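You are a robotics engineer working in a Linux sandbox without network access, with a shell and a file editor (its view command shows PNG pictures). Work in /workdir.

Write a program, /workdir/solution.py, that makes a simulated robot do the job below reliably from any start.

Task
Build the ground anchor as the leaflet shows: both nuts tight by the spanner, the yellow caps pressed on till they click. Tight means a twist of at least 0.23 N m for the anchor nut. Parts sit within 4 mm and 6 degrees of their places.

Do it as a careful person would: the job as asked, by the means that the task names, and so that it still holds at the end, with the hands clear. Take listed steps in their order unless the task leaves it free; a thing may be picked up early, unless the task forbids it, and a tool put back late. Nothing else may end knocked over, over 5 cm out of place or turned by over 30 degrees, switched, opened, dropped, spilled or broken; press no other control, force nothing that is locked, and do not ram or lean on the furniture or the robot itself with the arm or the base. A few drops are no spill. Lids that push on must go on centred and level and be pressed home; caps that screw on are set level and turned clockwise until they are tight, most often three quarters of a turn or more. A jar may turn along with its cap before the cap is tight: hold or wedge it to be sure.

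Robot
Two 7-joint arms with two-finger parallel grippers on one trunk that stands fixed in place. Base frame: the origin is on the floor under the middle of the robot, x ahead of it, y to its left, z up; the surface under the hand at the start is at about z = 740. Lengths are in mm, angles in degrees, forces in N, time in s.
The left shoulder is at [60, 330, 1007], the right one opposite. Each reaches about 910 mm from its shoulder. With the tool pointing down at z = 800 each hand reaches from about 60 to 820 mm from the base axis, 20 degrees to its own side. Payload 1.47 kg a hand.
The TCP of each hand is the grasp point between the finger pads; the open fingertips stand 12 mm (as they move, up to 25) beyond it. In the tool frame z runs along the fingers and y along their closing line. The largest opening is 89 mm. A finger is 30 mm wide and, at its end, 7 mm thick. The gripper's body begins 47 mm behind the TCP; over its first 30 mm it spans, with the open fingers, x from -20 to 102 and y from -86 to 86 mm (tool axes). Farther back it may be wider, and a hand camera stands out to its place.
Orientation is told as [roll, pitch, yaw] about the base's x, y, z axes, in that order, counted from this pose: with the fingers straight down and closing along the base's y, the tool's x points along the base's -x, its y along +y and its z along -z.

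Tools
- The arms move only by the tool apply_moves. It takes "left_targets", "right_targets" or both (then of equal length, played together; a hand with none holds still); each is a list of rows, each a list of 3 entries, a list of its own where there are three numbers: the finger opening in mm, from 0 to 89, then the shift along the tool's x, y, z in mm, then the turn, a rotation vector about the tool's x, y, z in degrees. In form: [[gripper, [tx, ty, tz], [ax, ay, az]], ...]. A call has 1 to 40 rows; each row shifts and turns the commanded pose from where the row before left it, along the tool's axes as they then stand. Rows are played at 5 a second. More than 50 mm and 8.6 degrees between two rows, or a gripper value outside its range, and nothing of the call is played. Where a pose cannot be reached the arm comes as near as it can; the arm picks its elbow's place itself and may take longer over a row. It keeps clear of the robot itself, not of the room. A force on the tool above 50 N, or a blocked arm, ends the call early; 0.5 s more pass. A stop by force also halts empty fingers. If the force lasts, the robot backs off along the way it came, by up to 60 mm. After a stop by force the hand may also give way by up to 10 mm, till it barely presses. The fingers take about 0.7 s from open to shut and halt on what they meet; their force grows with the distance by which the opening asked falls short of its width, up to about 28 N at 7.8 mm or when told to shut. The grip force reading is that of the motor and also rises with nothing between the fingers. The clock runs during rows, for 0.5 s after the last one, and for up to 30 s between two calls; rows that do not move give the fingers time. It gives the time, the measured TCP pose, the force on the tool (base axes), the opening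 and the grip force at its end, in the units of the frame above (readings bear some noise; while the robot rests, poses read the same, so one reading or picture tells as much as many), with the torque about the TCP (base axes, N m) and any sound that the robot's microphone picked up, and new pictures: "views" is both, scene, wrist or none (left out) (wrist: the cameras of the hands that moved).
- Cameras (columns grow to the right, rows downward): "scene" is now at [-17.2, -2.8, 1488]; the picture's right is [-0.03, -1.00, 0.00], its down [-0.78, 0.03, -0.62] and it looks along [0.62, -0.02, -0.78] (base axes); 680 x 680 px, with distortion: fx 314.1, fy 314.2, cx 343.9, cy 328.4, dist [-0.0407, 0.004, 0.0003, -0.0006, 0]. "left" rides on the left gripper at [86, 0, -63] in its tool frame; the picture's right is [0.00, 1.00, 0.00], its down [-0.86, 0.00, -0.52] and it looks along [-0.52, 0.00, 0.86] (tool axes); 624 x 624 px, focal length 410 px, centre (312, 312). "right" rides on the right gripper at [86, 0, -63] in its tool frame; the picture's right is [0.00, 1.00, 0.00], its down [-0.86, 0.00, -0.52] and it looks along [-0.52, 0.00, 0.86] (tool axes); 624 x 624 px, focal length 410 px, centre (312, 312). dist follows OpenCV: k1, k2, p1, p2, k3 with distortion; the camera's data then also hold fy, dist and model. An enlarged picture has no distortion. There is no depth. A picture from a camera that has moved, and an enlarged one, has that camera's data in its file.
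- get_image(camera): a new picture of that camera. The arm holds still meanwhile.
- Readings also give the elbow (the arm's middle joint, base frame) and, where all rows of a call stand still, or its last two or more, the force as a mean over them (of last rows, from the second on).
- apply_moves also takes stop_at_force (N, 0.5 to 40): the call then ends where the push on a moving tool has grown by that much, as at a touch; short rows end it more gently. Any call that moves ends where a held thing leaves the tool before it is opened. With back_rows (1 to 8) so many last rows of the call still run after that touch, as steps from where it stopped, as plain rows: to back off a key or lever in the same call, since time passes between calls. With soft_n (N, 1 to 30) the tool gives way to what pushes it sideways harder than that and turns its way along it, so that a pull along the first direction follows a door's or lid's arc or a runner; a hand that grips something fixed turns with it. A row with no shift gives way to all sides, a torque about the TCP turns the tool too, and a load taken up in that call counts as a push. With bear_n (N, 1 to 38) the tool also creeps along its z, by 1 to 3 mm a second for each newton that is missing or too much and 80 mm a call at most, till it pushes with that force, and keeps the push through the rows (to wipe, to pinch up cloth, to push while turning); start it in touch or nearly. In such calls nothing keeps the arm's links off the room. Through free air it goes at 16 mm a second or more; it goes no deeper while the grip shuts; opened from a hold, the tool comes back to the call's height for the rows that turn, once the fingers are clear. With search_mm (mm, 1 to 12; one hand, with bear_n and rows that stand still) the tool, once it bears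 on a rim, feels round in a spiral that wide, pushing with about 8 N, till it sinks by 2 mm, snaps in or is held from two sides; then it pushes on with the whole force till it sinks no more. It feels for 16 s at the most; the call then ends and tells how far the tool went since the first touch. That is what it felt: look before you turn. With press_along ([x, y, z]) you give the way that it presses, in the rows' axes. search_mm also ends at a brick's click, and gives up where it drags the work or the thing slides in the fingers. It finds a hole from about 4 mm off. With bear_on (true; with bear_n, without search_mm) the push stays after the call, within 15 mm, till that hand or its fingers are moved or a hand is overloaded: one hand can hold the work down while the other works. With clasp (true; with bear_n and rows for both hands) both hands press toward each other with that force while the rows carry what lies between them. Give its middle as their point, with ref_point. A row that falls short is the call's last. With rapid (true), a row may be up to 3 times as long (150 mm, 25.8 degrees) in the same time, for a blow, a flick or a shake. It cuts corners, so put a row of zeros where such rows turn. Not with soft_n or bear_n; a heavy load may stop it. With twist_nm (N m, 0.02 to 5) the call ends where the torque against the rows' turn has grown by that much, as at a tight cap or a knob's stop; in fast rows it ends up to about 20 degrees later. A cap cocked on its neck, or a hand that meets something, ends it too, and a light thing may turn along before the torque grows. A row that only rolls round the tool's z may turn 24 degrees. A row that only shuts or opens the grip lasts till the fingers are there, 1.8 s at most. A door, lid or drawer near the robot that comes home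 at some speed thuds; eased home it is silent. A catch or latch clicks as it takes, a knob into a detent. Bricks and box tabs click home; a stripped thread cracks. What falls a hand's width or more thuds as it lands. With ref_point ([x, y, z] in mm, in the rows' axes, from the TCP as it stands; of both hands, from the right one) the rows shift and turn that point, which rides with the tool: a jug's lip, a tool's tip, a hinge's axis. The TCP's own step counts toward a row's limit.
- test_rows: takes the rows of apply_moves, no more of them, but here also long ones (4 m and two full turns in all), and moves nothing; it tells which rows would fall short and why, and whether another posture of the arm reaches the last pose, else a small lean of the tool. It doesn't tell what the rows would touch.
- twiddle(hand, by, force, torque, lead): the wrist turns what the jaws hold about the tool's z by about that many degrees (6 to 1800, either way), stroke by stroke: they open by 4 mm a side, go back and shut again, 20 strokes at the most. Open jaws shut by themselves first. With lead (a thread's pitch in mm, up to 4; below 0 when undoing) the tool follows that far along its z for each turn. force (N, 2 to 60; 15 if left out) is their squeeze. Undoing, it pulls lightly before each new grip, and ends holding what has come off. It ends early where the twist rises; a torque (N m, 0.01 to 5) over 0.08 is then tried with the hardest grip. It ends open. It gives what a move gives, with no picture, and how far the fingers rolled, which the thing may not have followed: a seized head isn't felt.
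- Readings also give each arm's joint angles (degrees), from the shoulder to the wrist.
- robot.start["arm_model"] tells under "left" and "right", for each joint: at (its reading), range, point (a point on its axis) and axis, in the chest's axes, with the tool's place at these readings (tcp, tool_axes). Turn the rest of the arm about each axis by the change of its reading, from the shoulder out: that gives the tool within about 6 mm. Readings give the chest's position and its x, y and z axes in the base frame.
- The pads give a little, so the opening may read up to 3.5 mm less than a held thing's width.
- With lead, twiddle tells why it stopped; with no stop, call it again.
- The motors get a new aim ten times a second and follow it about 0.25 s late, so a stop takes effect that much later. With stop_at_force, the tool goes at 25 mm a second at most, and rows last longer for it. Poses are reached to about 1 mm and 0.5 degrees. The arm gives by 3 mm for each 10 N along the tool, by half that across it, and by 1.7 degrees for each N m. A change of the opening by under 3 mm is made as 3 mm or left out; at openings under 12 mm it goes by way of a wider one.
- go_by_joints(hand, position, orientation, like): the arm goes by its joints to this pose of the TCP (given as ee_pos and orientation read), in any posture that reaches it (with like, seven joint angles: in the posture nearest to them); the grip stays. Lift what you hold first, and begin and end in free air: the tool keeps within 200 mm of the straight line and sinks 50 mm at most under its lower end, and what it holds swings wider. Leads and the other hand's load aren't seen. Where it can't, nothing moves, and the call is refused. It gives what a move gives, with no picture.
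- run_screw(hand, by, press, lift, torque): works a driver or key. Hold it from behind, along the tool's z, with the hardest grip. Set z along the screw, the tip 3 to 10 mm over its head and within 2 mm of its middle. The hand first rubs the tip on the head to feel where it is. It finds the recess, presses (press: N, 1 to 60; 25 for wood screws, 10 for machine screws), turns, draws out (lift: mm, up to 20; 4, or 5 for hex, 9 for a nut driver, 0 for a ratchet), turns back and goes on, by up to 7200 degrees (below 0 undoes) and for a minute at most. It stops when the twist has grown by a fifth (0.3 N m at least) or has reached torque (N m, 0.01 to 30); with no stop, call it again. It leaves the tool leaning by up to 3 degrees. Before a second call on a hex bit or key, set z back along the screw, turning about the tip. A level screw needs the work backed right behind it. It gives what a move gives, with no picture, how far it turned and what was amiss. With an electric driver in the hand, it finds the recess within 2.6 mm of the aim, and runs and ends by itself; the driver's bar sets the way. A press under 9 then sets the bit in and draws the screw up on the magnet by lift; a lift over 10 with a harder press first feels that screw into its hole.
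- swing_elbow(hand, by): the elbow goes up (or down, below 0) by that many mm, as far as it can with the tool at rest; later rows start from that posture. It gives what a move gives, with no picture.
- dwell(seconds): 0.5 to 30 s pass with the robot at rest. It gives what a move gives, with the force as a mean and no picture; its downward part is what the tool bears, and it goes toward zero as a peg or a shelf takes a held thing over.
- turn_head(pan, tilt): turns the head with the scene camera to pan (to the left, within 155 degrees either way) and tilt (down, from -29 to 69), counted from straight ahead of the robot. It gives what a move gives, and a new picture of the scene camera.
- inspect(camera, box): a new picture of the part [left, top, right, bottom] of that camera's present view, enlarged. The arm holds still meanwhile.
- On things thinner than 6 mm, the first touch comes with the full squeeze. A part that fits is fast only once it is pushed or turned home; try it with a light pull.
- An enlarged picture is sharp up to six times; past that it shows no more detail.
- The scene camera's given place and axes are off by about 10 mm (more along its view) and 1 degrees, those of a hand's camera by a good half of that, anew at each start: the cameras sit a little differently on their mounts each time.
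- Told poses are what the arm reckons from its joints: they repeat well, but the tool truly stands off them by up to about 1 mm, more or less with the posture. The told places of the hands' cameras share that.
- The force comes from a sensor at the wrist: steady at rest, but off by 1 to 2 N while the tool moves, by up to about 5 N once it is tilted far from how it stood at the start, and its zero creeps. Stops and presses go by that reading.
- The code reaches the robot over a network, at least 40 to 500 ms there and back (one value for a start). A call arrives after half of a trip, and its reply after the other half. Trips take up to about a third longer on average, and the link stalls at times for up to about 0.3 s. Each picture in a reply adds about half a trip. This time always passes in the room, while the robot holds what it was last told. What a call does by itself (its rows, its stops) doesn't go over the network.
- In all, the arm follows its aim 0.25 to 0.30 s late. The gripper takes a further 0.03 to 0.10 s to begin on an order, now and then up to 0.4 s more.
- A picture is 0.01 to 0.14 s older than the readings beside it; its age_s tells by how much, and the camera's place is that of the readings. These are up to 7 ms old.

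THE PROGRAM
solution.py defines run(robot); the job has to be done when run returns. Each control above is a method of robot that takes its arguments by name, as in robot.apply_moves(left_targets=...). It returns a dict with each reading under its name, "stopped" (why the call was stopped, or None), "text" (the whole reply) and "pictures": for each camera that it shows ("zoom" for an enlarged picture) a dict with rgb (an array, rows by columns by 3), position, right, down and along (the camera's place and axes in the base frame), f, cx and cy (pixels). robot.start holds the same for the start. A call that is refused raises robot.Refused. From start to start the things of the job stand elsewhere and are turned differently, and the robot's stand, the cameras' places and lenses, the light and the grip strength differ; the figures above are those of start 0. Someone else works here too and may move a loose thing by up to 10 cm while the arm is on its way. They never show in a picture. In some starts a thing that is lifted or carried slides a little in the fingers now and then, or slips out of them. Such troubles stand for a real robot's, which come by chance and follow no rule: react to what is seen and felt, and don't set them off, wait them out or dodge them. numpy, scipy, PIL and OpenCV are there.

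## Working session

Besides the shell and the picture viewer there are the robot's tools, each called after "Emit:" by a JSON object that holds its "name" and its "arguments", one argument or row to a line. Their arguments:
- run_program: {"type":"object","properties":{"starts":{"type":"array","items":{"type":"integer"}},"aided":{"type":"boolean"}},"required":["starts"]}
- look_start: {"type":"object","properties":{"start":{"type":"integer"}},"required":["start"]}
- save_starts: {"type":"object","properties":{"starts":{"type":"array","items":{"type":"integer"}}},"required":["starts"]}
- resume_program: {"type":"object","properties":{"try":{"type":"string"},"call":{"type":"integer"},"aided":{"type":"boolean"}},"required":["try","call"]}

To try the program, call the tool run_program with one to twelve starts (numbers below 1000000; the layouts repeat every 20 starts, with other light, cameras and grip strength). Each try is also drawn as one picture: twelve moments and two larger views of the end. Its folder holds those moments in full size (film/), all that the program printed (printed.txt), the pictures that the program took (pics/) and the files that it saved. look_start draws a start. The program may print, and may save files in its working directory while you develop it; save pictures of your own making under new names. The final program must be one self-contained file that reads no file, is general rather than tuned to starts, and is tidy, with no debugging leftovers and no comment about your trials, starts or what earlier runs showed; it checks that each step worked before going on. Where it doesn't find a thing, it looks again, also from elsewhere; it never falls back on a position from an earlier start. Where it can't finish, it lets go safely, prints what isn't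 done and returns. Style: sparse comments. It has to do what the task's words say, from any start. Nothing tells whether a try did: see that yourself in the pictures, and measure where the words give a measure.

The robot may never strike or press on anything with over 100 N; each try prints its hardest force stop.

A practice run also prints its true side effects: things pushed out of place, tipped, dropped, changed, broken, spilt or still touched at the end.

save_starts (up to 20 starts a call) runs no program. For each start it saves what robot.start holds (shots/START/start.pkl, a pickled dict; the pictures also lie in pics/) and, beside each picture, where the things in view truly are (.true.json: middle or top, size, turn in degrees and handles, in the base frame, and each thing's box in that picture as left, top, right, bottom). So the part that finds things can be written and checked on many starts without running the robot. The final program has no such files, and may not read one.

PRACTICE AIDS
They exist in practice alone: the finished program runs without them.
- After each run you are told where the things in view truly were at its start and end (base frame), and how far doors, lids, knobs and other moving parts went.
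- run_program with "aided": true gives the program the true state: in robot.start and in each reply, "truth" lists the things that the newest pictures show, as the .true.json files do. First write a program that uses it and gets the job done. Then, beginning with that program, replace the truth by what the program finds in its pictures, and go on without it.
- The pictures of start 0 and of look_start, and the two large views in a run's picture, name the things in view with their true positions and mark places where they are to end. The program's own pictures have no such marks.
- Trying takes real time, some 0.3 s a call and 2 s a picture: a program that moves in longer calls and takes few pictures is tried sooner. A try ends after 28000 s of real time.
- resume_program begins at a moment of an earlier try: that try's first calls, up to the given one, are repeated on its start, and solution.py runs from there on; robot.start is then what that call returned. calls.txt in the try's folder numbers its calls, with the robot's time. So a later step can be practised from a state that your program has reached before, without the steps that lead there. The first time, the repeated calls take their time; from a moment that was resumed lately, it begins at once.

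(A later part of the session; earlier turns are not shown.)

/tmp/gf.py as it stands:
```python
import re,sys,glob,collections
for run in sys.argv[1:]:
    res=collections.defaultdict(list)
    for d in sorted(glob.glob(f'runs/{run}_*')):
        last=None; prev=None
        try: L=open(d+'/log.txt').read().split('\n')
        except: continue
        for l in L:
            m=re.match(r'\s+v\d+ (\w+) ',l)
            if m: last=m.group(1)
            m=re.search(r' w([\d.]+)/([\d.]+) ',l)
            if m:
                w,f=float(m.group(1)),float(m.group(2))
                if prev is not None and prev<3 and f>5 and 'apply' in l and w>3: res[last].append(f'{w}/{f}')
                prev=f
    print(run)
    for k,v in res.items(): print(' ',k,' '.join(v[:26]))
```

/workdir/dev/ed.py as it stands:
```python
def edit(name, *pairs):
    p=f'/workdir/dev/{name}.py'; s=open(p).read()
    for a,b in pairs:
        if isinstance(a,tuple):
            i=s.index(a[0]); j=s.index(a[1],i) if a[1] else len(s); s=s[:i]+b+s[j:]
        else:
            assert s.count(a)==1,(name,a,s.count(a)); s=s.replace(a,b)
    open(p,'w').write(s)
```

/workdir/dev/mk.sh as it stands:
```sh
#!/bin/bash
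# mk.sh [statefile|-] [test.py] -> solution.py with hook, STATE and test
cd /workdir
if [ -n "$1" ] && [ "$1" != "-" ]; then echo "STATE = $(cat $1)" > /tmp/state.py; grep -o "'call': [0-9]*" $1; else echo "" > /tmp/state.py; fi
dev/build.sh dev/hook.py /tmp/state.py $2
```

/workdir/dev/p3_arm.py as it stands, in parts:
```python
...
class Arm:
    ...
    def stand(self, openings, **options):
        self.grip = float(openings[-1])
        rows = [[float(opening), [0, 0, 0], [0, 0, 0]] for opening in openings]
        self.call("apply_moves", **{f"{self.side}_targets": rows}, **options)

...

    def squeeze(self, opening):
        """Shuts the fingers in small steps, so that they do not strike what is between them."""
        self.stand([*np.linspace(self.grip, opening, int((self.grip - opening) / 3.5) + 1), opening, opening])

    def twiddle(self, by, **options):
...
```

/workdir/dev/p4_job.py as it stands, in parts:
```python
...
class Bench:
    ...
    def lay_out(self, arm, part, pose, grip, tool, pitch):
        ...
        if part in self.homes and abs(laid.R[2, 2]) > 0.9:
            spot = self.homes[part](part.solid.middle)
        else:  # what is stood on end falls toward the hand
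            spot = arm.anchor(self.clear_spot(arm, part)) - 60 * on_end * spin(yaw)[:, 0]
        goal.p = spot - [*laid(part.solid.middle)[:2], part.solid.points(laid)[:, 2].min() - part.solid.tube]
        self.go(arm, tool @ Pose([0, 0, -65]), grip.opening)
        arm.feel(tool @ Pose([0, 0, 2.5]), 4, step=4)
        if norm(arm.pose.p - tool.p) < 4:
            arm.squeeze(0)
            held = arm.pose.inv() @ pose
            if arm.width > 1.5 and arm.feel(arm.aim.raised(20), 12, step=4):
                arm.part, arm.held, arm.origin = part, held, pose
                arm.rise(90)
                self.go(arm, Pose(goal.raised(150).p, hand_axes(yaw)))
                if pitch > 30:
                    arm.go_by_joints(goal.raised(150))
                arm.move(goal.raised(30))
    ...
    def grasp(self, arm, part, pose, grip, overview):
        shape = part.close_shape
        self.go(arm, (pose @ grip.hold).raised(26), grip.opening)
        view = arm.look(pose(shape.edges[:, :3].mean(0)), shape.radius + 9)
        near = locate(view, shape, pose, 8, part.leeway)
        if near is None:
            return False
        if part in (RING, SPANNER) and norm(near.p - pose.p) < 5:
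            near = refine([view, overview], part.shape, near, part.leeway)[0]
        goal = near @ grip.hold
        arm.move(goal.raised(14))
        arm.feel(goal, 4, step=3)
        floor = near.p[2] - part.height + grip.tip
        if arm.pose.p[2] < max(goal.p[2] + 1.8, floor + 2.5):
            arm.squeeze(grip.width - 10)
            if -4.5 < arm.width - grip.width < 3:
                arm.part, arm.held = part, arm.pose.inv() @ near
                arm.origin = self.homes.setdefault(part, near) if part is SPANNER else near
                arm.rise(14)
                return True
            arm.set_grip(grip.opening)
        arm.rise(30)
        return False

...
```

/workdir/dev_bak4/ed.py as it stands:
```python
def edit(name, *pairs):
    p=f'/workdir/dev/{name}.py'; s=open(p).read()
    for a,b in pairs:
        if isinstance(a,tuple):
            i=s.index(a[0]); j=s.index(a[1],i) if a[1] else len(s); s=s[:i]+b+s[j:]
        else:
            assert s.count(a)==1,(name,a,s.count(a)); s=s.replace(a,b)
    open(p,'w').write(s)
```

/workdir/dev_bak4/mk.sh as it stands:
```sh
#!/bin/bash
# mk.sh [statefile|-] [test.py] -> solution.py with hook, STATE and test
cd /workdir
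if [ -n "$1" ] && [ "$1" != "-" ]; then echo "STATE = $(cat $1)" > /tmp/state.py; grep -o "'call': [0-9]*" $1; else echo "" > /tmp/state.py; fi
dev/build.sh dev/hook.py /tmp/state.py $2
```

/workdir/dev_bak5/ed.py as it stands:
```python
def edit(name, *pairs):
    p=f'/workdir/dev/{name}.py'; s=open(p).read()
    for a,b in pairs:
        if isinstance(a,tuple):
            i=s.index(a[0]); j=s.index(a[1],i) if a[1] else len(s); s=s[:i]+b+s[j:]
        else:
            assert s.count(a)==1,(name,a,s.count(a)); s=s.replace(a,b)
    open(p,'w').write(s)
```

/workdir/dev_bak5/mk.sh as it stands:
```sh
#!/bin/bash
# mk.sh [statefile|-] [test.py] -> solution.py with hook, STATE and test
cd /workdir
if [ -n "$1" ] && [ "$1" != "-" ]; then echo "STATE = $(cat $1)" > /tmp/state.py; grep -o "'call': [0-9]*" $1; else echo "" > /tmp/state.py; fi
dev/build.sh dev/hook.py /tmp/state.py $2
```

```bash
cd /workdir; cat > /tmp/e.py <<'E'
exec(open('/workdir/dev/ed.py').read())
edit('p3_arm',('''    def squeeze(self, opening):
        """Shuts the fingers in small steps, so that they do not strike what is between them."""
        self.stand([*np.linspace(self.grip, opening, int((self.grip - opening) / 3.5) + 1), opening, opening])
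''','''    def squeeze(self, width, opening):
        """Shuts the fingers; in small steps as far as the thing's width, so that they do not strike it."""
        self.stand([*np.arange(self.grip, width - 1.5, -3.5), *[opening] * 4])
'''))
edit('p4_job',('arm.squeeze(0)','arm.squeeze(grip.width, 0)'),('arm.squeeze(grip.width - 10)','arm.squeeze(grip.width, grip.width - 10)'))
E
python3 /tmp/e.py; grep -n squeeze dev/p*.py; dev/mk.sh -
```

```text
dev/p3_arm.py:152:    def squeeze(self, width, opening):
dev/p4_job.py:340:            arm.squeeze(grip.width, 0)
dev/p4_job.py:424:            arm.squeeze(grip.width, grip.width - 10)
```

Emit:
{"name": "run_program", "arguments": {
  "starts": [92,93,94,95,96,97,98,99,45,48,50,52]
}}

```text
start 92: the program ran to its end; ended at 813 s after 314 calls; force stops 0; side effects: none; picture: runs/036_start92/film.png
truly, at the start (base frame, mm): anchor ring middle [561.0, 233.0, 765.0], turned -17.0 degrees; ring clamp middle [438.0, 173.0, 758.0], turned 73.0 degrees; thick washer middle [580.0, -145.0, 760.0], turned -90.0 degrees; thick washer middle [580.0, -215.0, 760.0], turned -90.0 degrees; anchor nut middle [510.0, -145.0, 761.0], turned -90.0 degrees; nut cap middle [440.0, -145.0, 759.0], turned -90.0 degrees; anchor nut middle [510.0, -215.0, 761.0], turned -90.0 degrees; nut cap middle [440.0, -215.0, 759.0], turned -90.0 degrees; fitting spanner middle [380.0, -11.0, 764.0], turned -90.0 degrees; anchor slab middle [512.0, 20.0, 789.0], turned -90.0 degrees; ground anchor board middle [490.0, 20.0, 752.0], turned -90.0 degrees
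truly, at the end (base frame, mm): anchor ring middle [495.0, 21.0, 799.0], turned -90.0 degrees; ring clamp middle [536.0, 21.0, 805.0], turned -91.0 degrees; thick washer middle [545.0, 43.0, 813.0], turned -165.0 degrees; thick washer middle [545.0, -2.0, 813.0], turned -166.0 degrees; anchor nut middle [546.0, -1.0, 819.0], turned -107.0 degrees; nut cap middle [546.0, 43.0, 824.0], turned -30.0 degrees; anchor nut middle [546.0, 43.0, 819.0], turned -163.0 degrees; nut cap middle [546.0, -1.0, 824.0], turned -30.0 degrees
END left 0 t 813.4 real 972 cpu 23

start 93: the program ran to its end; ended at 896 s after 301 calls; force stops 0; side effects: none; picture: runs/036_start93/film.png
truly, at the start (base frame, mm): anchor ring middle [445.0, 194.0, 761.0], turned -102.0 degrees; ring clamp middle [355.0, 230.0, 758.0], turned -90.0 degrees; thick washer middle [480.0, -145.0, 760.0], turned -90.0 degrees; thick washer middle [480.0, -215.0, 760.0], turned -90.0 degrees; anchor nut middle [410.0, -145.0, 761.0], turned -90.0 degrees; nut cap middle [364.0, -154.0, 759.0], turned -54.0 degrees; anchor nut middle [410.0, -215.0, 761.0], turned -90.0 degrees; nut cap middle [340.0, -215.0, 759.0], turned -90.0 degrees; anchor slab middle [412.0, 20.0, 789.0], turned -90.0 degrees; ground anchor board middle [390.0, 20.0, 752.0], turned -90.0 degrees; anchor leaflet middle [706.0, 89.0, 873.0], turned -93.0 degrees; fitting spanner middle [280.0, -11.0, 764.0], turned -90.0 degrees
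truly, at the end (base frame, mm): anchor ring middle [394.0, 20.0, 799.0], turned -90.0 degrees; ring clamp middle [436.0, 21.0, 805.0], turned -90.0 degrees; thick washer middle [445.0, 43.0, 813.0], turned -164.0 degrees; thick washer middle [445.0, -2.0, 813.0], turned -159.0 degrees; anchor nut middle [445.0, -2.0, 819.0], turned -104.0 degrees; nut cap middle [445.0, -2.0, 824.0], turned 6.0 degrees; anchor nut middle [446.0, 42.0, 819.0], turned -164.0 degrees; nut cap middle [446.0, 42.0, 824.0], turned -74.0 degrees
END left 0 t 895.6 real 1071 cpu 23

start 94: the program ran to its end; ended at 875 s after 310 calls; force stops 0; side effects: none; picture: runs/036_start94/film.png
truly, at the start (base frame, mm): anchor ring middle [488.0, 255.0, 761.0], turned -173.0 degrees; ring clamp middle [345.0, 254.0, 758.0], turned 76.0 degrees; thick washer middle [480.0, -95.0, 760.0], turned -90.0 degrees; thick washer middle [480.0, -165.0, 760.0], turned -90.0 degrees; anchor nut middle [410.0, -95.0, 761.0], turned -90.0 degrees; nut cap middle [345.0, -62.0, 759.0], turned 118.0 degrees; anchor nut middle [410.0, -165.0, 761.0], turned -90.0 degrees; nut cap middle [364.0, -174.0, 759.0], turned 150.0 degrees; anchor slab middle [412.0, 70.0, 789.0], turned -90.0 degrees; ground anchor board middle [390.0, 70.0, 752.0], turned -90.0 degrees; fitting spanner middle [280.0, 39.0, 764.0], turned -90.0 degrees; anchor leaflet middle [698.0, 116.0, 873.0], turned -99.0 degrees
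truly, at the end (base frame, mm): anchor ring middle [394.0, 71.0, 799.0], turned -90.0 degrees; ring clamp middle [436.0, 71.0, 805.0], turned -90.0 degrees; thick washer middle [445.0, 93.0, 813.0], turned -164.0 degrees; thick washer middle [445.0, 49.0, 813.0], turned -158.0 degrees; anchor nut middle [445.0, 49.0, 819.0], turned -165.0 degrees; nut cap middle [445.0, 93.0, 824.0], turned 164.0 degrees; nut cap middle [445.0, 49.0, 824.0], turned -150.0 degrees
END left 0 t 874.4 real 1015 cpu 22

start 95: the program ran to its end; ended at 892 s after 310 calls; force stops 0; side effects: none; picture: runs/036_start95/film.png
truly, at the start (base frame, mm): anchor ring middle [569.0, 139.0, 765.0], turned 54.0 degrees; ring clamp middle [442.0, 68.0, 758.0], turned 99.0 degrees; thick washer middle [580.0, -245.0, 760.0], turned -90.0 degrees; thick washer middle [580.0, -315.0, 760.0], turned -90.0 degrees; anchor nut middle [510.0, -245.0, 761.0], turned -90.0 degrees; nut cap middle [422.0, -233.0, 759.0], turned 95.0 degrees; anchor nut middle [510.0, -315.0, 761.0], turned -90.0 degrees; nut cap middle [440.0, -315.0, 759.0], turned -90.0 degrees; anchor slab middle [513.0, -80.0, 789.0], turned -90.0 degrees; ground anchor board middle [490.0, -80.0, 752.0], turned -90.0 degrees; fitting spanner middle [380.0, -111.0, 764.0], turned -90.0 degrees; anchor leaflet middle [803.0, 3.0, 873.0], turned -90.0 degrees
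truly, at the end (base frame, mm): anchor ring middle [494.0, -78.0, 799.0], turned -90.0 degrees; ring clamp middle [536.0, -78.0, 805.0], turned -90.0 degrees; thick washer middle [546.0, -57.0, 813.0], turned -165.0 degrees; thick washer middle [546.0, -101.0, 813.0], turned -17.0 degrees; anchor nut middle [546.0, -101.0, 819.0], turned -106.0 degrees; nut cap middle [546.0, -57.0, 824.0], turned 170.0 degrees; nut cap middle [546.0, -101.0, 824.0], turned -30.0 degrees
END left 0 t 891.5 real 1061 cpu 23

start 96: the program ran to its end; ended at 1012 s after 348 calls; force stops 0; side effects: none; picture: runs/036_start96/film.png
truly, at the start (base frame, mm): anchor ring middle [564.0, 180.0, 765.0], turned -90.0 degrees; ring clamp middle [455.0, 180.0, 758.0], turned -90.0 degrees; thick washer middle [580.0, -195.0, 760.0], turned -90.0 degrees; thick washer middle [580.0, -265.0, 760.0], turned -90.0 degrees; anchor nut middle [510.0, -195.0, 761.0], turned -90.0 degrees; nut cap middle [440.0, -195.0, 759.0], turned -90.0 degrees; anchor nut middle [510.0, -265.0, 761.0], turned -90.0 degrees; nut cap middle [456.0, -256.0, 759.0], turned -52.0 degrees; fitting spanner middle [380.0, -61.0, 764.0], turned -90.0 degrees; anchor slab middle [513.0, -30.0, 789.0], turned -90.0 degrees; ground anchor board middle [490.0, -30.0, 752.0], turned -90.0 degrees; anchor leaflet middle [790.0, -95.0, 873.0], turned -86.0 degrees
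truly, at the end (base frame, mm): anchor ring middle [494.0, -30.0, 799.0], turned -91.0 degrees; ring clamp middle [536.0, -29.0, 805.0], turned -90.0 degrees; thick washer middle [546.0, -7.0, 813.0], turned -159.0 degrees; thick washer middle [545.0, -51.0, 813.0], turned -165.0 degrees; anchor nut middle [546.0, -51.0, 819.0], turned -105.0 degrees; nut cap middle [546.0, -7.0, 824.0], turned -15.0 degrees; anchor nut middle [546.0, -7.0, 819.0], turned -42.0 degrees; nut cap middle [546.0, -51.0, 824.0], turned 23.0 degrees
the left nut tightened: the spanner slipped out of the fingers
END left 0 t 1012.1 real 1119 cpu 49

start 97: the program ran to its end; ended at 788 s after 300 calls; force stops 0; side effects: none; picture: runs/036_start97/film.png
truly, at the start (base frame, mm): anchor ring middle [454.0, 212.0, 765.0], turned -80.0 degrees; ring clamp middle [343.0, 193.0, 758.0], turned 104.0 degrees; thick washer middle [480.0, -145.0, 760.0], turned -90.0 degrees; thick washer middle [480.0, -215.0, 760.0], turned -90.0 degrees; anchor nut middle [410.0, -145.0, 761.0], turned -90.0 degrees; nut cap middle [368.0, -148.0, 759.0], turned -11.0 degrees; anchor nut middle [410.0, -215.0, 761.0], turned -90.0 degrees; nut cap middle [340.0, -215.0, 759.0], turned -90.0 degrees; anchor slab middle [412.0, 20.0, 789.0], turned -90.0 degrees; ground anchor board middle [390.0, 20.0, 752.0], turned -90.0 degrees; fitting spanner middle [280.0, -11.0, 764.0], turned -90.0 degrees; anchor leaflet middle [682.0, 14.0, 873.0], turned -88.0 degrees
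truly, at the end (base frame, mm): anchor ring middle [394.0, 21.0, 799.0], turned -90.0 degrees; ring clamp middle [436.0, 21.0, 805.0], turned -90.0 degrees; thick washer middle [446.0, 43.0, 813.0], turned -161.0 degrees; thick washer middle [445.0, -1.0, 813.0], turned -167.0 degrees; anchor nut middle [445.0, 43.0, 819.0], turned -100.0 degrees; nut cap middle [445.0, 43.0, 824.0], turned 49.0 degrees; nut cap middle [445.0, -1.0, 824.0], turned -15.0 degrees
END left 0 t 787.7 real 916 cpu 22

start 98: the program ran to its end; ended at 891 s after 302 calls; force stops 0; side effects: none; picture: runs/036_start98/film.png
truly, at the start (base frame, mm): anchor ring middle [468.0, 256.0, 764.0], turned 146.0 degrees; ring clamp middle [355.0, 230.0, 758.0], turned -90.0 degrees; thick washer middle [480.0, -145.0, 760.0], turned -90.0 degrees; thick washer middle [480.0, -215.0, 760.0], turned -90.0 degrees; anchor nut middle [410.0, -145.0, 761.0], turned -90.0 degrees; nut cap middle [324.0, -159.0, 759.0], turned -166.0 degrees; anchor nut middle [410.0, -215.0, 761.0], turned -90.0 degrees; nut cap middle [340.0, -215.0, 759.0], turned -90.0 degrees; anchor slab middle [412.0, 20.0, 789.0], turned -90.0 degrees; ground anchor board middle [390.0, 20.0, 752.0], turned -90.0 degrees; fitting spanner middle [280.0, -11.0, 764.0], turned -90.0 degrees; anchor leaflet middle [700.0, 35.0, 873.0], turned -97.0 degrees
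truly, at the end (base frame, mm): anchor ring middle [394.0, 21.0, 799.0], turned -90.0 degrees; ring clamp middle [436.0, 20.0, 805.0], turned -90.0 degrees; thick washer middle [446.0, 43.0, 813.0], turned -162.0 degrees; thick washer middle [445.0, -2.0, 813.0], turned -166.0 degrees; anchor nut middle [446.0, -2.0, 819.0], turned -102.0 degrees; nut cap middle [446.0, 42.0, 824.0], turned -106.0 degrees; nut cap middle [446.0, -2.0, 824.0], turned -15.0 degrees
END left 0 t 891.0 real 1017 cpu 22

start 99: the program ran to its end; ended at 840 s after 305 calls; force stops 0; side effects: none; picture: runs/036_start99/film.png
truly, at the start (base frame, mm): anchor ring middle [564.0, 230.0, 765.0], turned -90.0 degrees; ring clamp middle [460.0, 251.0, 758.0], turned 129.0 degrees; thick washer middle [580.0, -145.0, 760.0], turned -90.0 degrees; thick washer middle [580.0, -215.0, 760.0], turned -90.0 degrees; anchor nut middle [510.0, -145.0, 761.0], turned -90.0 degrees; nut cap middle [440.0, -145.0, 759.0], turned -90.0 degrees; anchor nut middle [510.0, -215.0, 761.0], turned -90.0 degrees; nut cap middle [472.0, -224.0, 759.0], turned -95.0 degrees; anchor slab middle [512.0, 20.0, 789.0], turned -90.0 degrees; fitting spanner middle [380.0, -11.0, 764.0], turned -90.0 degrees; ground anchor board middle [490.0, 20.0, 752.0], turned -90.0 degrees; anchor leaflet middle [773.0, -38.0, 873.0], turned -85.0 degrees
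truly, at the end (base frame, mm): anchor ring middle [494.0, 20.0, 799.0], turned -90.0 degrees; ring clamp middle [536.0, 20.0, 805.0], turned -90.0 degrees; thick washer middle [546.0, 43.0, 813.0], turned -167.0 degrees; thick washer middle [545.0, -1.0, 813.0], turned -164.0 degrees; anchor nut middle [545.0, -1.0, 819.0], turned -106.0 degrees; nut cap middle [546.0, 43.0, 824.0], turned -30.0 degrees; nut cap middle [545.0, -1.0, 824.0], turned -35.0 degrees
END left 0 t 839.9 real 979 cpu 22

start 45: the program ran to its end; ended at 832 s after 308 calls; force stops 0; side effects: none; picture: runs/036_start45/film.png
truly, at the start (base frame, mm): anchor ring middle [514.0, 230.0, 765.0], turned -90.0 degrees; ring clamp middle [405.0, 230.0, 758.0], turned -90.0 degrees; thick washer middle [530.0, -145.0, 760.0], turned -90.0 degrees; thick washer middle [530.0, -215.0, 760.0], turned -90.0 degrees; anchor nut middle [460.0, -145.0, 761.0], turned -90.0 degrees; nut cap middle [373.0, -171.0, 759.0], turned 171.0 degrees; anchor nut middle [460.0, -215.0, 761.0], turned -90.0 degrees; nut cap middle [390.0, -215.0, 759.0], turned -90.0 degrees; fitting spanner middle [330.0, -11.0, 764.0], turned -90.0 degrees; anchor slab middle [462.0, 20.0, 789.0], turned -90.0 degrees; ground anchor board middle [440.0, 20.0, 752.0], turned -90.0 degrees
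truly, at the end (base frame, mm): anchor ring middle [444.0, 21.0, 799.0], turned -91.0 degrees; ring clamp middle [486.0, 20.0, 805.0], turned -90.0 degrees; thick washer middle [495.0, 43.0, 813.0], turned -164.0 degrees; thick washer middle [495.0, -1.0, 813.0], turned -161.0 degrees; anchor nut middle [495.0, -1.0, 819.0], turned -120.0 degrees; nut cap middle [495.0, 43.0, 824.0], turned -129.0 degrees; nut cap middle [495.0, -1.0, 824.0], turned -15.0 degrees
END left 0 t 832.3 real 1005 cpu 22

start 48: the program ran to its end; ended at 865 s after 322 calls; force stops 0; side effects: none; picture: runs/036_start48/film.png
truly, at the start (base frame, mm): anchor ring middle [484.0, 231.0, 765.0], turned 51.0 degrees; ring clamp middle [346.0, 175.0, 758.0], turned -146.0 degrees; thick washer middle [480.0, -145.0, 760.0], turned -90.0 degrees; thick washer middle [480.0, -215.0, 760.0], turned -90.0 degrees; anchor nut middle [410.0, -145.0, 761.0], turned -90.0 degrees; nut cap middle [341.0, -124.0, 759.0], turned 113.0 degrees; anchor nut middle [410.0, -215.0, 761.0], turned -90.0 degrees; nut cap middle [340.0, -215.0, 759.0], turned -90.0 degrees; anchor slab middle [412.0, 20.0, 789.0], turned -90.0 degrees; fitting spanner middle [280.0, -11.0, 764.0], turned -90.0 degrees; ground anchor board middle [390.0, 20.0, 752.0], turned -90.0 degrees; anchor leaflet middle [696.0, -36.0, 873.0], turned -90.0 degrees
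truly, at the end (base frame, mm): anchor ring middle [394.0, 20.0, 799.0], turned -90.0 degrees; ring clamp middle [436.0, 21.0, 805.0], turned -90.0 degrees; thick washer middle [446.0, 43.0, 813.0], turned -166.0 degrees; thick washer middle [445.0, -2.0, 813.0], turned -166.0 degrees; anchor nut middle [445.0, -1.0, 819.0], turned -107.0 degrees; nut cap middle [445.0, 43.0, 824.0], turned 173.0 degrees; anchor nut middle [445.0, 43.0, 819.0], turned -162.0 degrees; nut cap middle [445.0, -1.0, 824.0], turned -16.0 degrees
the left nut tightened: the spanner slipped out of the fingers
END left 0 t 865.1 real 1009 cpu 31

start 50: the program ran to its end; ended at 843 s after 306 calls; force stops 0; side effects: none; picture: runs/036_start50/film.png
truly, at the start (base frame, mm): anchor ring middle [453.0, 196.0, 763.0], turned -83.0 degrees; ring clamp middle [353.0, 156.0, 758.0], turned 178.0 degrees; thick washer middle [480.0, -145.0, 760.0], turned -90.0 degrees; thick washer middle [480.0, -215.0, 760.0], turned -90.0 degrees; anchor nut middle [410.0, -145.0, 761.0], turned -90.0 degrees; nut cap middle [331.0, -167.0, 759.0], turned 32.0 degrees; anchor nut middle [410.0, -215.0, 761.0], turned -90.0 degrees; nut cap middle [340.0, -215.0, 759.0], turned -90.0 degrees; anchor slab middle [412.0, 20.0, 789.0], turned -90.0 degrees; ground anchor board middle [390.0, 20.0, 752.0], turned -90.0 degrees; fitting spanner middle [280.0, -11.0, 764.0], turned -90.0 degrees; anchor leaflet middle [706.0, 72.0, 873.0], turned -89.0 degrees
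truly, at the end (base frame, mm): anchor ring middle [394.0, 20.0, 799.0], turned -90.0 degrees; ring clamp middle [436.0, 21.0, 805.0], turned -90.0 degrees; thick washer middle [446.0, 43.0, 813.0], turned -164.0 degrees; thick washer middle [445.0, -1.0, 813.0], turned -160.0 degrees; anchor nut middle [446.0, -1.0, 819.0], turned -106.0 degrees; nut cap middle [446.0, -1.0, 824.0], turned 92.0 degrees; anchor nut middle [446.0, 43.0, 819.0], turned -163.0 degrees; nut cap middle [446.0, 43.0, 824.0], turned -15.0 degrees
END left 0 t 843.3 real 977 cpu 22

start 52: the program ran to its end; ended at 1004 s after 400 calls; force stops 0; side effects: none; picture: runs/036_start52/film.png
truly, at the start (base frame, mm): anchor ring middle [561.0, 233.0, 765.0], turned -17.0 degrees; ring clamp middle [438.0, 173.0, 758.0], turned 73.0 degrees; thick washer middle [580.0, -145.0, 760.0], turned -90.0 degrees; thick washer middle [580.0, -215.0, 760.0], turned -90.0 degrees; anchor nut middle [510.0, -145.0, 761.0], turned -90.0 degrees; nut cap middle [440.0, -145.0, 759.0], turned -90.0 degrees; anchor nut middle [510.0, -215.0, 761.0], turned -90.0 degrees; nut cap middle [440.0, -215.0, 759.0], turned -90.0 degrees; fitting spanner middle [380.0, -11.0, 764.0], turned -90.0 degrees; anchor slab middle [512.0, 20.0, 789.0], turned -90.0 degrees; ground anchor board middle [490.0, 20.0, 752.0], turned -90.0 degrees
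truly, at the end (base frame, mm): anchor ring middle [494.0, 21.0, 799.0], turned -90.0 degrees; ring clamp middle [536.0, 21.0, 805.0], turned -90.0 degrees; thick washer middle [545.0, 43.0, 813.0], turned -160.0 degrees; thick washer middle [545.0, -1.0, 813.0], turned -155.0 degrees; anchor nut middle [545.0, -1.0, 819.0], turned -104.0 degrees; nut cap middle [545.0, 43.0, 824.0], turned -30.0 degrees; anchor nut middle [545.0, 43.0, 819.0], turned -163.0 degrees; nut cap middle [545.0, -1.0, 824.0], turned -14.0 degrees
the clamp put on: the clamp slipped out of the fingers
the right nut tightened: the spanner slipped out of the fingers
the right nut tightened: the spanner slipped out of the fingers
END left 0 t 1004.1 real 1126 cpu 61
```

```bash
cd /workdir; python3 /tmp/gf.py 036; for d in runs/036_*; do echo $d $(grep -o 'heard: [a-z]*' $d/log.txt | sort | uniq -c | tr '\n' ' '); done; for s in 96 48 52; do echo == $s; grep -n -B6 -E 'slipped out|not seen in' runs/036_start$s/log.txt | cut -c1-230; done
```

```text
036
  ring 14.8/25.3 14.8/24.5 15.1/28.3 15.1/28.0 15.1/28.5 15.4/28.4 15.1/27.9 14.9/25.0 14.8/25.2 15.6/27.4 14.8/24.5 14.8/24.1
  clamp 46.8/26.6 46.4/26.3 75.9/24.8 46.8/24.6 46.8/26.4 46.4/26.8 46.4/26.0 46.7/25.2 46.4/27.3 46.5/27.2 46.8/25.3 46.4/27.2 46.2/26.2 46.5/25.6
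  washer 24.8/23.7 25.2/27.7 24.9/27.4 24.9/27.8 24.8/22.6 25.1/27.9 24.8/26.7 24.0/20.6 24.8/27.5 24.8/27.0 25.0/23.4 25.0/24.5 25.2/27.8 25.2/27.4 24.8/22.7 24.8/21.7 24.8/26.8 24.8/28.0 25.2/23.0 24.8/27.6 24.8/27.5 24.8/23.1 24.9/23.6 24.9/27.7
  nut 16.9/23.9 16.9/23.8 16.7/23.5 16.7/23.7 16.7/23.7 16.7/23.6 16.8/23.4 16.8/24.3 16.8/24.2 16.8/23.1 16.6/23.4 16.6/24.0 16.9/23.6 16.9/24.1 16.7/23.7 16.7/24.3 16.8/23.0 16.8/23.2 16.8/22.9 16.8/23.7 16.8/23.2 16.6/23.5 16.6/23.9 16.8/23.5 16.8/23.2
  spanner 14.4/25.1 14.4/25.6 14.4/26.2 14.3/26.0 14.5/25.5 14.5/26.2 14.5/25.2 14.4/24.9 14.4/25.0 14.4/25.4 14.3/25.0 14.4/25.2 14.8/26.1 14.4/25.9 14.4/25.8 14.4/25.9 14.3/25.6
  cap 25.6/25.0 25.2/23.8 25.6/25.2 26.0/25.3 25.1/24.2 25.9/25.9 26.0/25.8 25.2/23.4 25.9/25.2 25.9/25.1 25.3/23.2 25.6/25.2 25.2/24.8 25.9/25.6 25.7/25.7 26.0/25.5 25.2/23.6 25.6/26.1 25.6/25.9 25.2/27.0 25.2/24.3 25.2/22.4 26.0/25.9 26.0/24.9
runs/036_start45 2 heard: snap
runs/036_start48 2 heard: snap
runs/036_start50 2 heard: snap
runs/036_start52 2 heard: snap
runs/036_start92 2 heard: snap
runs/036_start93 2 heard: snap
runs/036_start94 2 heard: snap
runs/036_start95 2 heard: snap
runs/036_start96 2 heard: snap
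runs/036_start97 2 heard: snap
runs/036_start98 2 heard: snap
runs/036_start99 2 heard: snap
== 96
189-    v64 spanner [380.12 -133.84 768.40 | -0.0 -0.1 y-89.9] sup 0.94 col True tool [-69.90 1.98 -43.61 | -0.1 0.1 y-179.9]
190-  #184 t661.5 l apply p[382.1 -64.1 799.2] o[0.0 -0.1 90.0] F[-0.1 -0.1 -0.1] T[0.02 -0.02 -0.02] w23.6/0.1 E[195 240 1256] J[26 24 26 119 -16 41 -28]
191-  #185 t663.4 l apply p[382.2 -63.8 784.9] o[0.0 -0.1 90.0] F[-0.2 0.0 0.2] T[0.0 -0.01 -0.01] w23.6/0.1 E[202 236 1251] J[26 25 25 119 -17 39 -27]
192-  #186 t665.9 l apply p[382.3 -63.7 785.0] o[0.0 -0.1 90.0] F[0.1 -0.1 0.1] T[-0.03 -0.02 0.0] w14.4/25.2 E[201 236 1251] J[26 25 25 119 -17 39 -27]
193-  #187 t667.3 l apply p[382.2 -63.4 798.9] o[0.0 -0.1 90.0] F[-0.4 0.2 -1.0] T[-0.03 -0.03 -0.02] w14.4/25.8 E[195 240 1256] J[25 24 26 119 -16 41 -28]
194-  #188 t669.0 l apply p[390.3 -58.0 882.0] o[-0.1 0.2 100.1] F[-0.4 0.0 -0.1] T[0.0 -0.06 0.0] w4.4/0.2 E[158 261 1279] J[23 14 28 116 -8 52 -24] stopped in row 5 (left hand): the held thing left the tool
195:the left nut tightened: the spanner slipped out of the fingers
== 48
180-    v62 spanner [279.91 -83.96 768.41 | 0.2 0.1 y-90.1] sup 0.99 col True tool [-69.65 2.33 -44.60 | 0.2 -0.6 y-179.8]
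181-  #177 t615.6 l apply p[282.4 -14.4 799.4] o[0.0 0.0 89.7] F[0.3 -0.2 0.4] T[0.01 0.07 -0.02] w23.9/0.2 E[118 268 1292] J[33 7 24 141 -5 33 -29]
182-  #178 t617.3 l apply p[282.4 -14.0 785.2] o[0.0 0.0 89.7] F[0.3 -0.2 0.2] T[0.02 0.05 -0.02] w23.9/0.0 E[128 261 1289] J[33 9 23 141 -7 30 -28]
183-  #179 t619.6 l apply p[282.3 -14.0 785.3] o[0.0 0.0 89.7] F[0.2 0.1 0.1] T[0.0 0.06 -0.03] w14.4/25.6 E[128 261 1289] J[33 9 23 141 -7 30 -28]
184-  #180 t620.7 l apply p[282.3 -13.9 799.6] o[0.0 0.0 89.7] F[0.5 -0.4 -1.0] T[0.06 0.1 -0.02] w14.4/25.5 E[117 268 1292] J[33 7 24 141 -5 33 -29]
185-  #181 t621.9 l apply p[283.9 -12.5 880.8] o[-0.2 -0.2 92.2] F[0.5 -0.7 -0.1] T[0.11 0.08 -0.02] w4.4/0.1 E[67 299 1303] J[32 -5 25 137 2 48 -33] stopped in row 4 (left hand): the held thing left the tool
186:the left nut tightened: the spanner slipped out of the fingers
== 52
36-    v17 clamp [428.98 176.94 764.24 | -0.1 0.0 y163.2] sup 0.96 col True tool [0.36 -8.76 -41.74 | -0.2 0.0 y-90.0]
37-  #46 t93.6 l apply p[438.1 174.4 794.9] o[0.1 -0.2 -106.8] F[0.1 0.4 0.1] T[-0.06 0.02 0.01] w54.7/0.0 E[142 302 1292] J[14 7 9 142 -2 32 97]
38-  #47 t95.2 l apply p[438.3 174.6 780.4] o[0.1 -0.2 -106.8] F[0.2 0.1 0.2] T[-0.02 0.03 0.0] w54.7/0.0 E[153 300 1288] J[14 9 8 142 -2 29 97]
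39-  #48 t97.4 l apply p[438.2 174.6 780.6] o[0.1 -0.2 -106.8] F[-0.1 0.1 1.2] T[0.16 0.05 0.02] w46.8/24.6 E[153 300 1288] J[14 9 8 142 -2 29 97]
40-  #49 t98.4 l apply p[438.5 174.4 794.8] o[-0.1 -0.2 -106.8] F[0.0 0.3 -3.2] T[-0.04 0.0 -0.01] w46.8/25.1 E[142 302 1292] J[14 7 9 141 -2 32 97]
41-  #50 t99.8 l apply p[444.9 168.6 881.4] o[-0.1 0.1 -116.8] F[-0.3 0.1 0.3] T[-0.01 -0.04 -0.01] w37.2/0.0 E[93 314 1302] J[14 -3 9 136 0 48 86] stopped in row 5 (left hand): the held thing left the tool
42:the clamp put on: the clamp slipped out of the fingers
--
274-  #267 t742.6 l apply p[472.0 -20.4 842.2] o[-0.4 -0.6 -162.7] F[-0.4 -0.8 -0.7] T[-0.11 0.02 -0.03] w14.5/26.3 E[198 245 1257] J[27 23 15 109 -7 50 62]
275-  #268 t743.8 l apply p[471.2 -17.5 841.9] o[-0.5 -0.5 -165.2] F[-0.9 -1.0 -0.5] T[-0.15 0.06 0.02] w14.5/26.4 E[197 247 1258] J[26 23 15 110 -7 49 60]
276-  #269 t745.0 l apply p[470.5 -14.6 841.7] o[-0.3 -0.6 -167.5] F[-0.5 -1.3 -0.9] T[-0.19 0.06 0.0] w14.5/25.7 E[196 249 1259] J[26 22 16 110 -7 49 57]
277-  #270 t746.2 l apply p[470.0 -10.8 842.1] o[-0.4 -0.7 -170.3] F[0.3 -2.3 -1.8] T[-0.22 0.07 -0.03] w14.5/26.1 E[195 251 1260] J[25 22 16 111 -7 49 54]
278-  #271 t747.4 l apply p[469.6 -7.4 841.8] o[-0.5 -0.8 -172.9] F[1.4 -2.8 -2.4] T[-0.11 0.06 0.02] w14.5/25.9 E[194 253 1261] J[24 22 16 111 -8 49 52]
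279-  #272 t748.3 l apply p[469.6 -3.2 842.0] o[-0.4 -0.5 -175.2] F[0.5 0.5 0.0] T[-0.07 0.07 0.0] w4.4/0.1 E[193 255 1263] J[24 21 16 112 -8 48 49] stopped in row 3 (left hand): the held thing left the tool
280:the right nut tightened: the spanner slipped out of the fingers
--
293-  #287 t799.0 l apply p[471.8 -7.3 830.5] o[-0.6 7.5 -172.1] F[0.5 0.7 -0.1] T[-0.12 0.06 -0.02] w14.5/26.2 E[181 246 1266] J[31 20 10 117 -15 40 60]
294-  #288 t800.5 l apply p[472.2 -7.3 850.6] o[-0.6 7.5 -172.1] F[0.2 0.5 -1.3] T[-0.07 0.03 -0.01] w14.5/26.4 E[173 251 1271] J[31 18 11 116 -14 43 59]
295-  #289 t803.6 l apply p[471.9 -7.8 940.6] o[-0.6 7.5 -172.1] F[0.3 0.5 -1.4] T[-0.07 0.05 -0.02] w14.5/26.3 E[144 269 1286] J[30 10 12 110 -10 56 55]
296-  #290 t807.5 l apply p[383.0 -16.5 940.2] o[0.2 0.1 90.2] F[0.3 0.4 -1.1] T[-0.06 0.06 -0.01] w14.5/26.1 E[107 286 1298] J[26 2 21 119 -1 59 -42]
297-  #291 t809.4 l apply p[382.9 -16.3 819.6] o[-0.1 -2.1 90.2] F[0.3 0.3 -1.0] T[-0.04 0.04 -0.01] w14.5/25.5 E[161 256 1277] J[28 15 20 125 -10 42 -35]
298-  #292 t812.5 l apply p[383.6 -17.9 790.7] o[-0.3 -1.8 90.2] F[0.4 0.3 0.4] T[-0.01 0.06 0.0] w0.0/22.6 E[176 247 1268] J[29 19 18 126 -12 38 -34] stopped in row 11 (left hand): the held thing left the tool
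299:the right nut tightened: the spanner slipped out of the fingers
```

```bash
cd /workdir; awk '/^STEP 7/,/^STEP 8/' runs/036_start45/log.txt | cut -c1-200; awk '/^STEP 5/,/^STEP 6/' runs/036_start45/log.txt | cut -c1-260 | tail -22
```

```text
STEP 7.0 the right nut tightened call 212 t 669.2 real 805 cpu 20
  #213 t671.8 l apply p[422.1 -11.4 857.9] o[0.0 0.1 -140.7] F[1.1 -0.4 -0.8] T[0.06 0.17 0.0] w14.4/26.0 E[156 259 1280] J[31 14 13 120 -4 47 86]
    v68 nut [494.54 -1.45 824.39 | -0.0 -0.0 y55.9] sup 0.90 col True tool [-62.27 38.23 -33.63 | -0.0 -0.1 y-163.5]
  SIGHT nut [-0.21 0.29 0.31 | 0.0 0.0 y0.0]
  #215 t673.7 l apply p[399.5 -9.8 857.9] o[0.0 0.1 -169.4] F[0.9 -0.8 -0.6] T[0.13 0.14 -0.01] w14.4/25.0 E[144 267 1286] J[28 11 17 124 -4 46 59]
    v69 spanner [468.99 1.23 841.07 | -0.2 -0.2 y11.0] sup 0.86 col True tool [-70.30 2.02 -16.98 | 0.2 0.0 y-179.7]
  #217 t675.1 l apply p[398.5 -10.6 854.0] o[0.0 0.1 -169.3] F[0.9 -0.4 -0.6] T[0.07 0.14 -0.01] w14.4/25.6 E[145 266 1285] J[29 11 17 124 -5 46 59]
  #218 t676.8 l apply p[399.3 -11.0 841.7] o[-0.6 -0.3 -169.3] F[1.0 -0.6 -0.6] T[0.09 0.16 -0.01] w14.4/25.8 E[153 262 1281] J[29 13 17 124 -5 45 60]
    v70 spanner [468.55 0.27 824.26 | 0.3 0.1 y11.0] sup 0.86 col True tool [-70.21 1.99 -17.14 | 0.2 0.1 y-179.7]
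  #220 t678.6 l apply p[403.9 -10.9 842.3] o[-0.6 -0.3 -169.3] F[1.1 -0.6 -0.6] T[0.1 0.18 0.0] w14.4/25.3 E[155 261 1280] J[29 13 17 123 -6 45 60]
  #221 t681.7 l apply p[421.0 -12.3 842.5] o[0.0 0.0 -169.4] F[1.1 -0.7 -0.7] T[0.09 0.16 -0.01] w14.4/25.4 E[164 258 1277] J[28 15 16 120 -6 45 58]
  #222 t683.0 l apply p[420.3 -9.3 842.2] o[0.0 0.0 -171.9] F[0.7 -0.9 -0.6] T[0.09 0.09 -0.02] w14.4/25.7 E[163 260 1277] J[28 15 16 121 -6 45 56]
  #223 t684.3 l apply p[420.1 -6.0 842.5] o[0.1 -0.1 -174.5] F[1.0 -1.6 -0.8] T[0.07 0.16 -0.08] w14.4/25.6 E[162 262 1278] J[27 14 17 122 -6 45 53]
  #224 t685.6 l apply p[419.9 -2.7 842.2] o[0.1 -0.1 -177.0] F[0.9 -1.4 -0.5] T[0.07 0.14 -0.05] w14.4/25.7 E[161 263 1279] J[26 14 17 122 -6 44 50]
  #225 t686.9 l apply p[420.1 0.6 841.9] o[0.1 0.0 -179.4] F[0.6 -1.4 -0.3] T[0.05 0.13 -0.04] w14.4/24.8 E[160 265 1280] J[26 14 17 123 -6 44 47]
  #226 t688.2 l apply p[420.3 3.8 842.2] o[0.1 -0.2 178.1] F[1.5 -1.9 -2.0] T[0.07 0.21 -0.07] w14.4/25.2 E[159 266 1280] J[25 13 17 123 -5 44 44]
  #227 t689.6 l apply p[420.4 7.2 842.0] o[-0.3 -0.1 175.4] F[0.4 -1.6 -0.6] T[0.07 0.09 -0.07] w14.4/25.0 E[158 267 1281] J[25 13 18 123 -6 44 42]
  #228 t690.9 l apply p[420.6 10.2 842.1] o[-0.1 -0.2 173.2] F[2.2 -2.5 -2.0] T[-0.01 0.22 -0.03] w14.4/25.5 E[158 268 1281] J[24 13 18 124 -6 44 39]
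  #229 t692.2 l apply p[421.2 13.0 841.8] o[0.0 -0.2 170.8] F[2.1 -1.6 -0.3] T[0.01 0.13 0.14] w14.4/25.7 E[157 270 1282] J[24 13 18 124 -5 44 36]
  #230 t693.5 l apply p[422.1 16.1 842.1] o[0.0 -0.3 168.3] F[-0.6 -1.6 -0.9] T[0.09 0.18 0.09] w14.4/25.0 E[156 271 1282] J[23 12 18 124 -5 44 33]
  #231 t694.8 l apply p[422.7 19.0 842.0] o[0.1 -0.3 165.9] F[0.1 -2.7 -1.2] T[0.06 0.16 0.15] w14.4/26.1 E[156 272 1283] J[23 12 18 125 -5 44 30]
  #232 t696.1 l apply p[423.6 22.1 842.1] o[0.2 -0.3 163.4] F[-0.1 -3.8 -1.1] T[0.05 0.29 0.18] w14.4/25.5 E[155 274 1283] J[22 12 18 125 -5 44 27]
  #233 t697.4 l apply p[424.7 24.9 842.2] o[0.1 -0.4 161.1] F[-0.4 -3.7 -1.1] T[-0.09 0.22 0.21] w14.4/25.5 E[155 274 1283] J[22 12 19 125 -5 44 25]
  #234 t698.7 l apply p[424.7 24.8 842.1] o[0.1 -0.4 161.4] F[0.4 -1.2 -0.6] T[0.04 0.12 -0.07] w14.4/24.7 E[155 274 1283] J[22 12 19 125 -5 44 25]
  #235 t700.0 l apply p[423.4 24.3 842.1] o[0.1 -0.4 162.4] F[1.0 -0.4 -0.7] T[0.05 0.17 -0.01] w14.4/25.4 E[155 274 1284] J[22 12 18 125 -5 44 26]
    v71 spanner [489.88 1.12 824.88 | -0.2 0.2 y-16.8] sup 0.74 col True tool [-70.48 2.00 -16.79 | 0.2 0.2 y-179.3]
  #237 t702.8 l apply p[410.8 32.8 842.0] o[0.1 -0.4 162.4] F[1.0 -0.6 -0.9] T[0.09 0.16 0.0] w14.4/25.7 E[143 279 1288] J[22 9 19 129 -4 43 26]
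  #238 t703.9 l apply p[410.6 33.0 857.9] o[0.1 -0.4 162.4] F[1.0 -0.3 -0.7] T[0.06 0.15 -0.01] w14.4/25.5 E[134 283 1291] J[21 7 19 128 -3 46 25]
STEP 8.0 the spanner put back call 238 t 703.9 real 865 cpu 20
  GOAL [494.65 -1.60 842.44 | 0.0 0.2 y179.8]
  #159 t429.7 r apply p[494.6 -1.6 853.7] o[-0.2 -0.5 179.6] F[0.1 -0.2 -0.3] T[0.05 0.02 -0.01] w16.9/23.6 E[189 -240 1260] J[34 22 4 108 -1 51 38] stopped in row 9 (right hand): touch
  #160 t439.9 r apply p[494.6 -2.0 851.7] o[-0.2 -0.3 179.9] F[-0.1 1.5 0.6] T[0.01 0.0 0.0] w16.9/23.9 E[189 -240 1260] J[34 22 4 108 -1 50 38] the right tool went since the first touch: [-0.3, -0.5, -0.1] stopped in row 3 (right hand): it sank and bears agai
  #161 t441.2 r apply p[495.0 -1.7 851.7] o[-0.2 -0.3 180.0] F[-2.1 -0.7 6.9] T[-0.06 0.15 0.0] w16.9/23.8 E[190 -240 1260] J[34 22 4 108 -1 50 38]
  #162 t489.2 r twidd p[494.8 -1.6 848.9] o[0.2 -0.6 -175.0] F[0.2 0.2 -0.1] T[-0.01 0.02 -0.01] w26.3/0.1 E[193 -241 1258] J[32 22 5 108 -2 51 34] fingers rolled: 720.0 strokes: 6
    v58 nut [495.17 -1.48 828.39 | -0.1 0.3 y5.1] sup 1.00 col True tool [-0.58 -0.19 -20.50 | -0.2 0.3 y-180.0]
  #164 t490.3 r apply p[494.6 -1.4 851.3] o[0.2 -0.6 -175.0] F[0.1 -0.1 -0.2] T[0.02 0.03 -0.01] w26.3/0.1 E[192 -241 1259] J[32 22 5 108 -2 51 34]
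  #165 t491.7 r apply p[495.2 -1.9 847.6] o[-0.2 -0.1 -175.0] F[0.3 -0.2 -0.3] T[0.05 0.04 -0.01] w26.3/0.1 E[192 -241 1259] J[32 22 5 109 -2 49 34]
  #166 t540.3 r twidd p[494.9 -1.6 844.7] o[-0.7 -0.2 -175.6] F[0.1 -0.2 -0.3] T[0.04 0.02 -0.01] w26.3/0.0 E[196 -246 1258] J[29 22 9 109 -4 49 35] fingers rolled: 720.0 strokes: 6
    v59 nut [495.09 -1.15 825.37 | -0.1 0.3 y4.6] sup 1.00 col True tool [-0.27 -0.21 -19.33 | 0.8 -0.2 y-179.9]
  #168 t541.5 r apply p[494.9 -1.7 847.1] o[-0.7 -0.2 -175.6] F[0.1 0.2 -0.2] T[-0.01 0.01 -0.02] w26.3/0.1 E[195 -247 1259] J[29 22 9 109 -4 49 35]
  #169 t542.6 r apply p[494.6 -1.5 845.0] o[-0.2 0.3 -175.6] F[0.1 0.0 -0.1] T[0.02 0.02 -0.01] w26.3/0.1 E[195 -245 1258] J[29 22 8 109 -4 49 36]
  #170 t590.8 r twidd p[494.1 -1.6 841.5] o[0.0 0.5 -176.0] F[-0.2 -0.2 0.0] T[0.04 -0.03 0.0] w26.3/0.1 E[196 -246 1258] J[29 22 9 110 -5 48 37] fingers rolled: 720.0 strokes: 6
    v60 nut [494.90 -1.32 822.55 | -0.2 0.4 y4.1] sup 0.86 col True tool [-0.62 -0.22 -18.96 | 0.1 -1.0 y-179.9]
  #172 t592.0 r apply p[494.2 -1.8 843.5] o[-0.1 0.6 -176.0] F[0.0 -0.3 0.1] T[0.07 0.01 -0.01] w26.3/0.1 E[196 -246 1258] J[28 22 9 110 -5 48 37]
  #173 t593.1 r apply p[495.2 -0.7 842.7] o[-0.1 0.1 -176.0] F[0.1 -0.4 -0.2] T[0.1 0.01 0.0] w26.3/0.0 E[198 -246 1257] J[28 23 10 109 -5 49 36]
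  #174 t604.2 r twidd p[495.2 -1.7 842.3] o[0.0 0.1 176.3] F[-0.2 0.0 0.1] T[0.02 -0.03 -0.01] w26.3/0.1 E[197 -244 1257] J[30 23 8 109 -4 49 44] fingers rolled: 1.0 strokes: 2 stopped: the twist at the wrist rose to the torque asked for
    v61 nut [494.93 -1.49 822.45 | -0.1 0.5 y56.0] sup 0.89 col True tool [0.32 -0.20 -19.85 | 0.1 -0.6 y-120.3]
  #176 t606.0 r apply p[494.7 -1.5 872.3] o[0.0 0.1 176.3] F[0.0 -0.3 -0.1] T[0.06 -0.01 -0.01] w26.3/0.0 E[186 -250 1264] J[29 20 9 107 -4 53 43]
  #177 t611.1 r apply p[340.2 -450.0 1023.1] o[0.2 0.1 -150.2] F[-0.2 -0.3 -0.1] T[0.07 -0.03 -0.01] w20.5/0.1 E[-81 -374 1266] J[9 -39 -24 138 -15 78 -37]
  #178 t612.6 r go_by p[339.9 -449.8 1023.0] o[0.2 0.2 -150.1] F[-0.2 -0.2 0.0] T[0.05 -0.02 0.0] w20.5/0.2 E[-55 -284 1278] J[-22 -35 -1 139 0 76 -53]
STEP 6.0 the left nut tightened call 178 t 124.7 real 718 cpu 14
```

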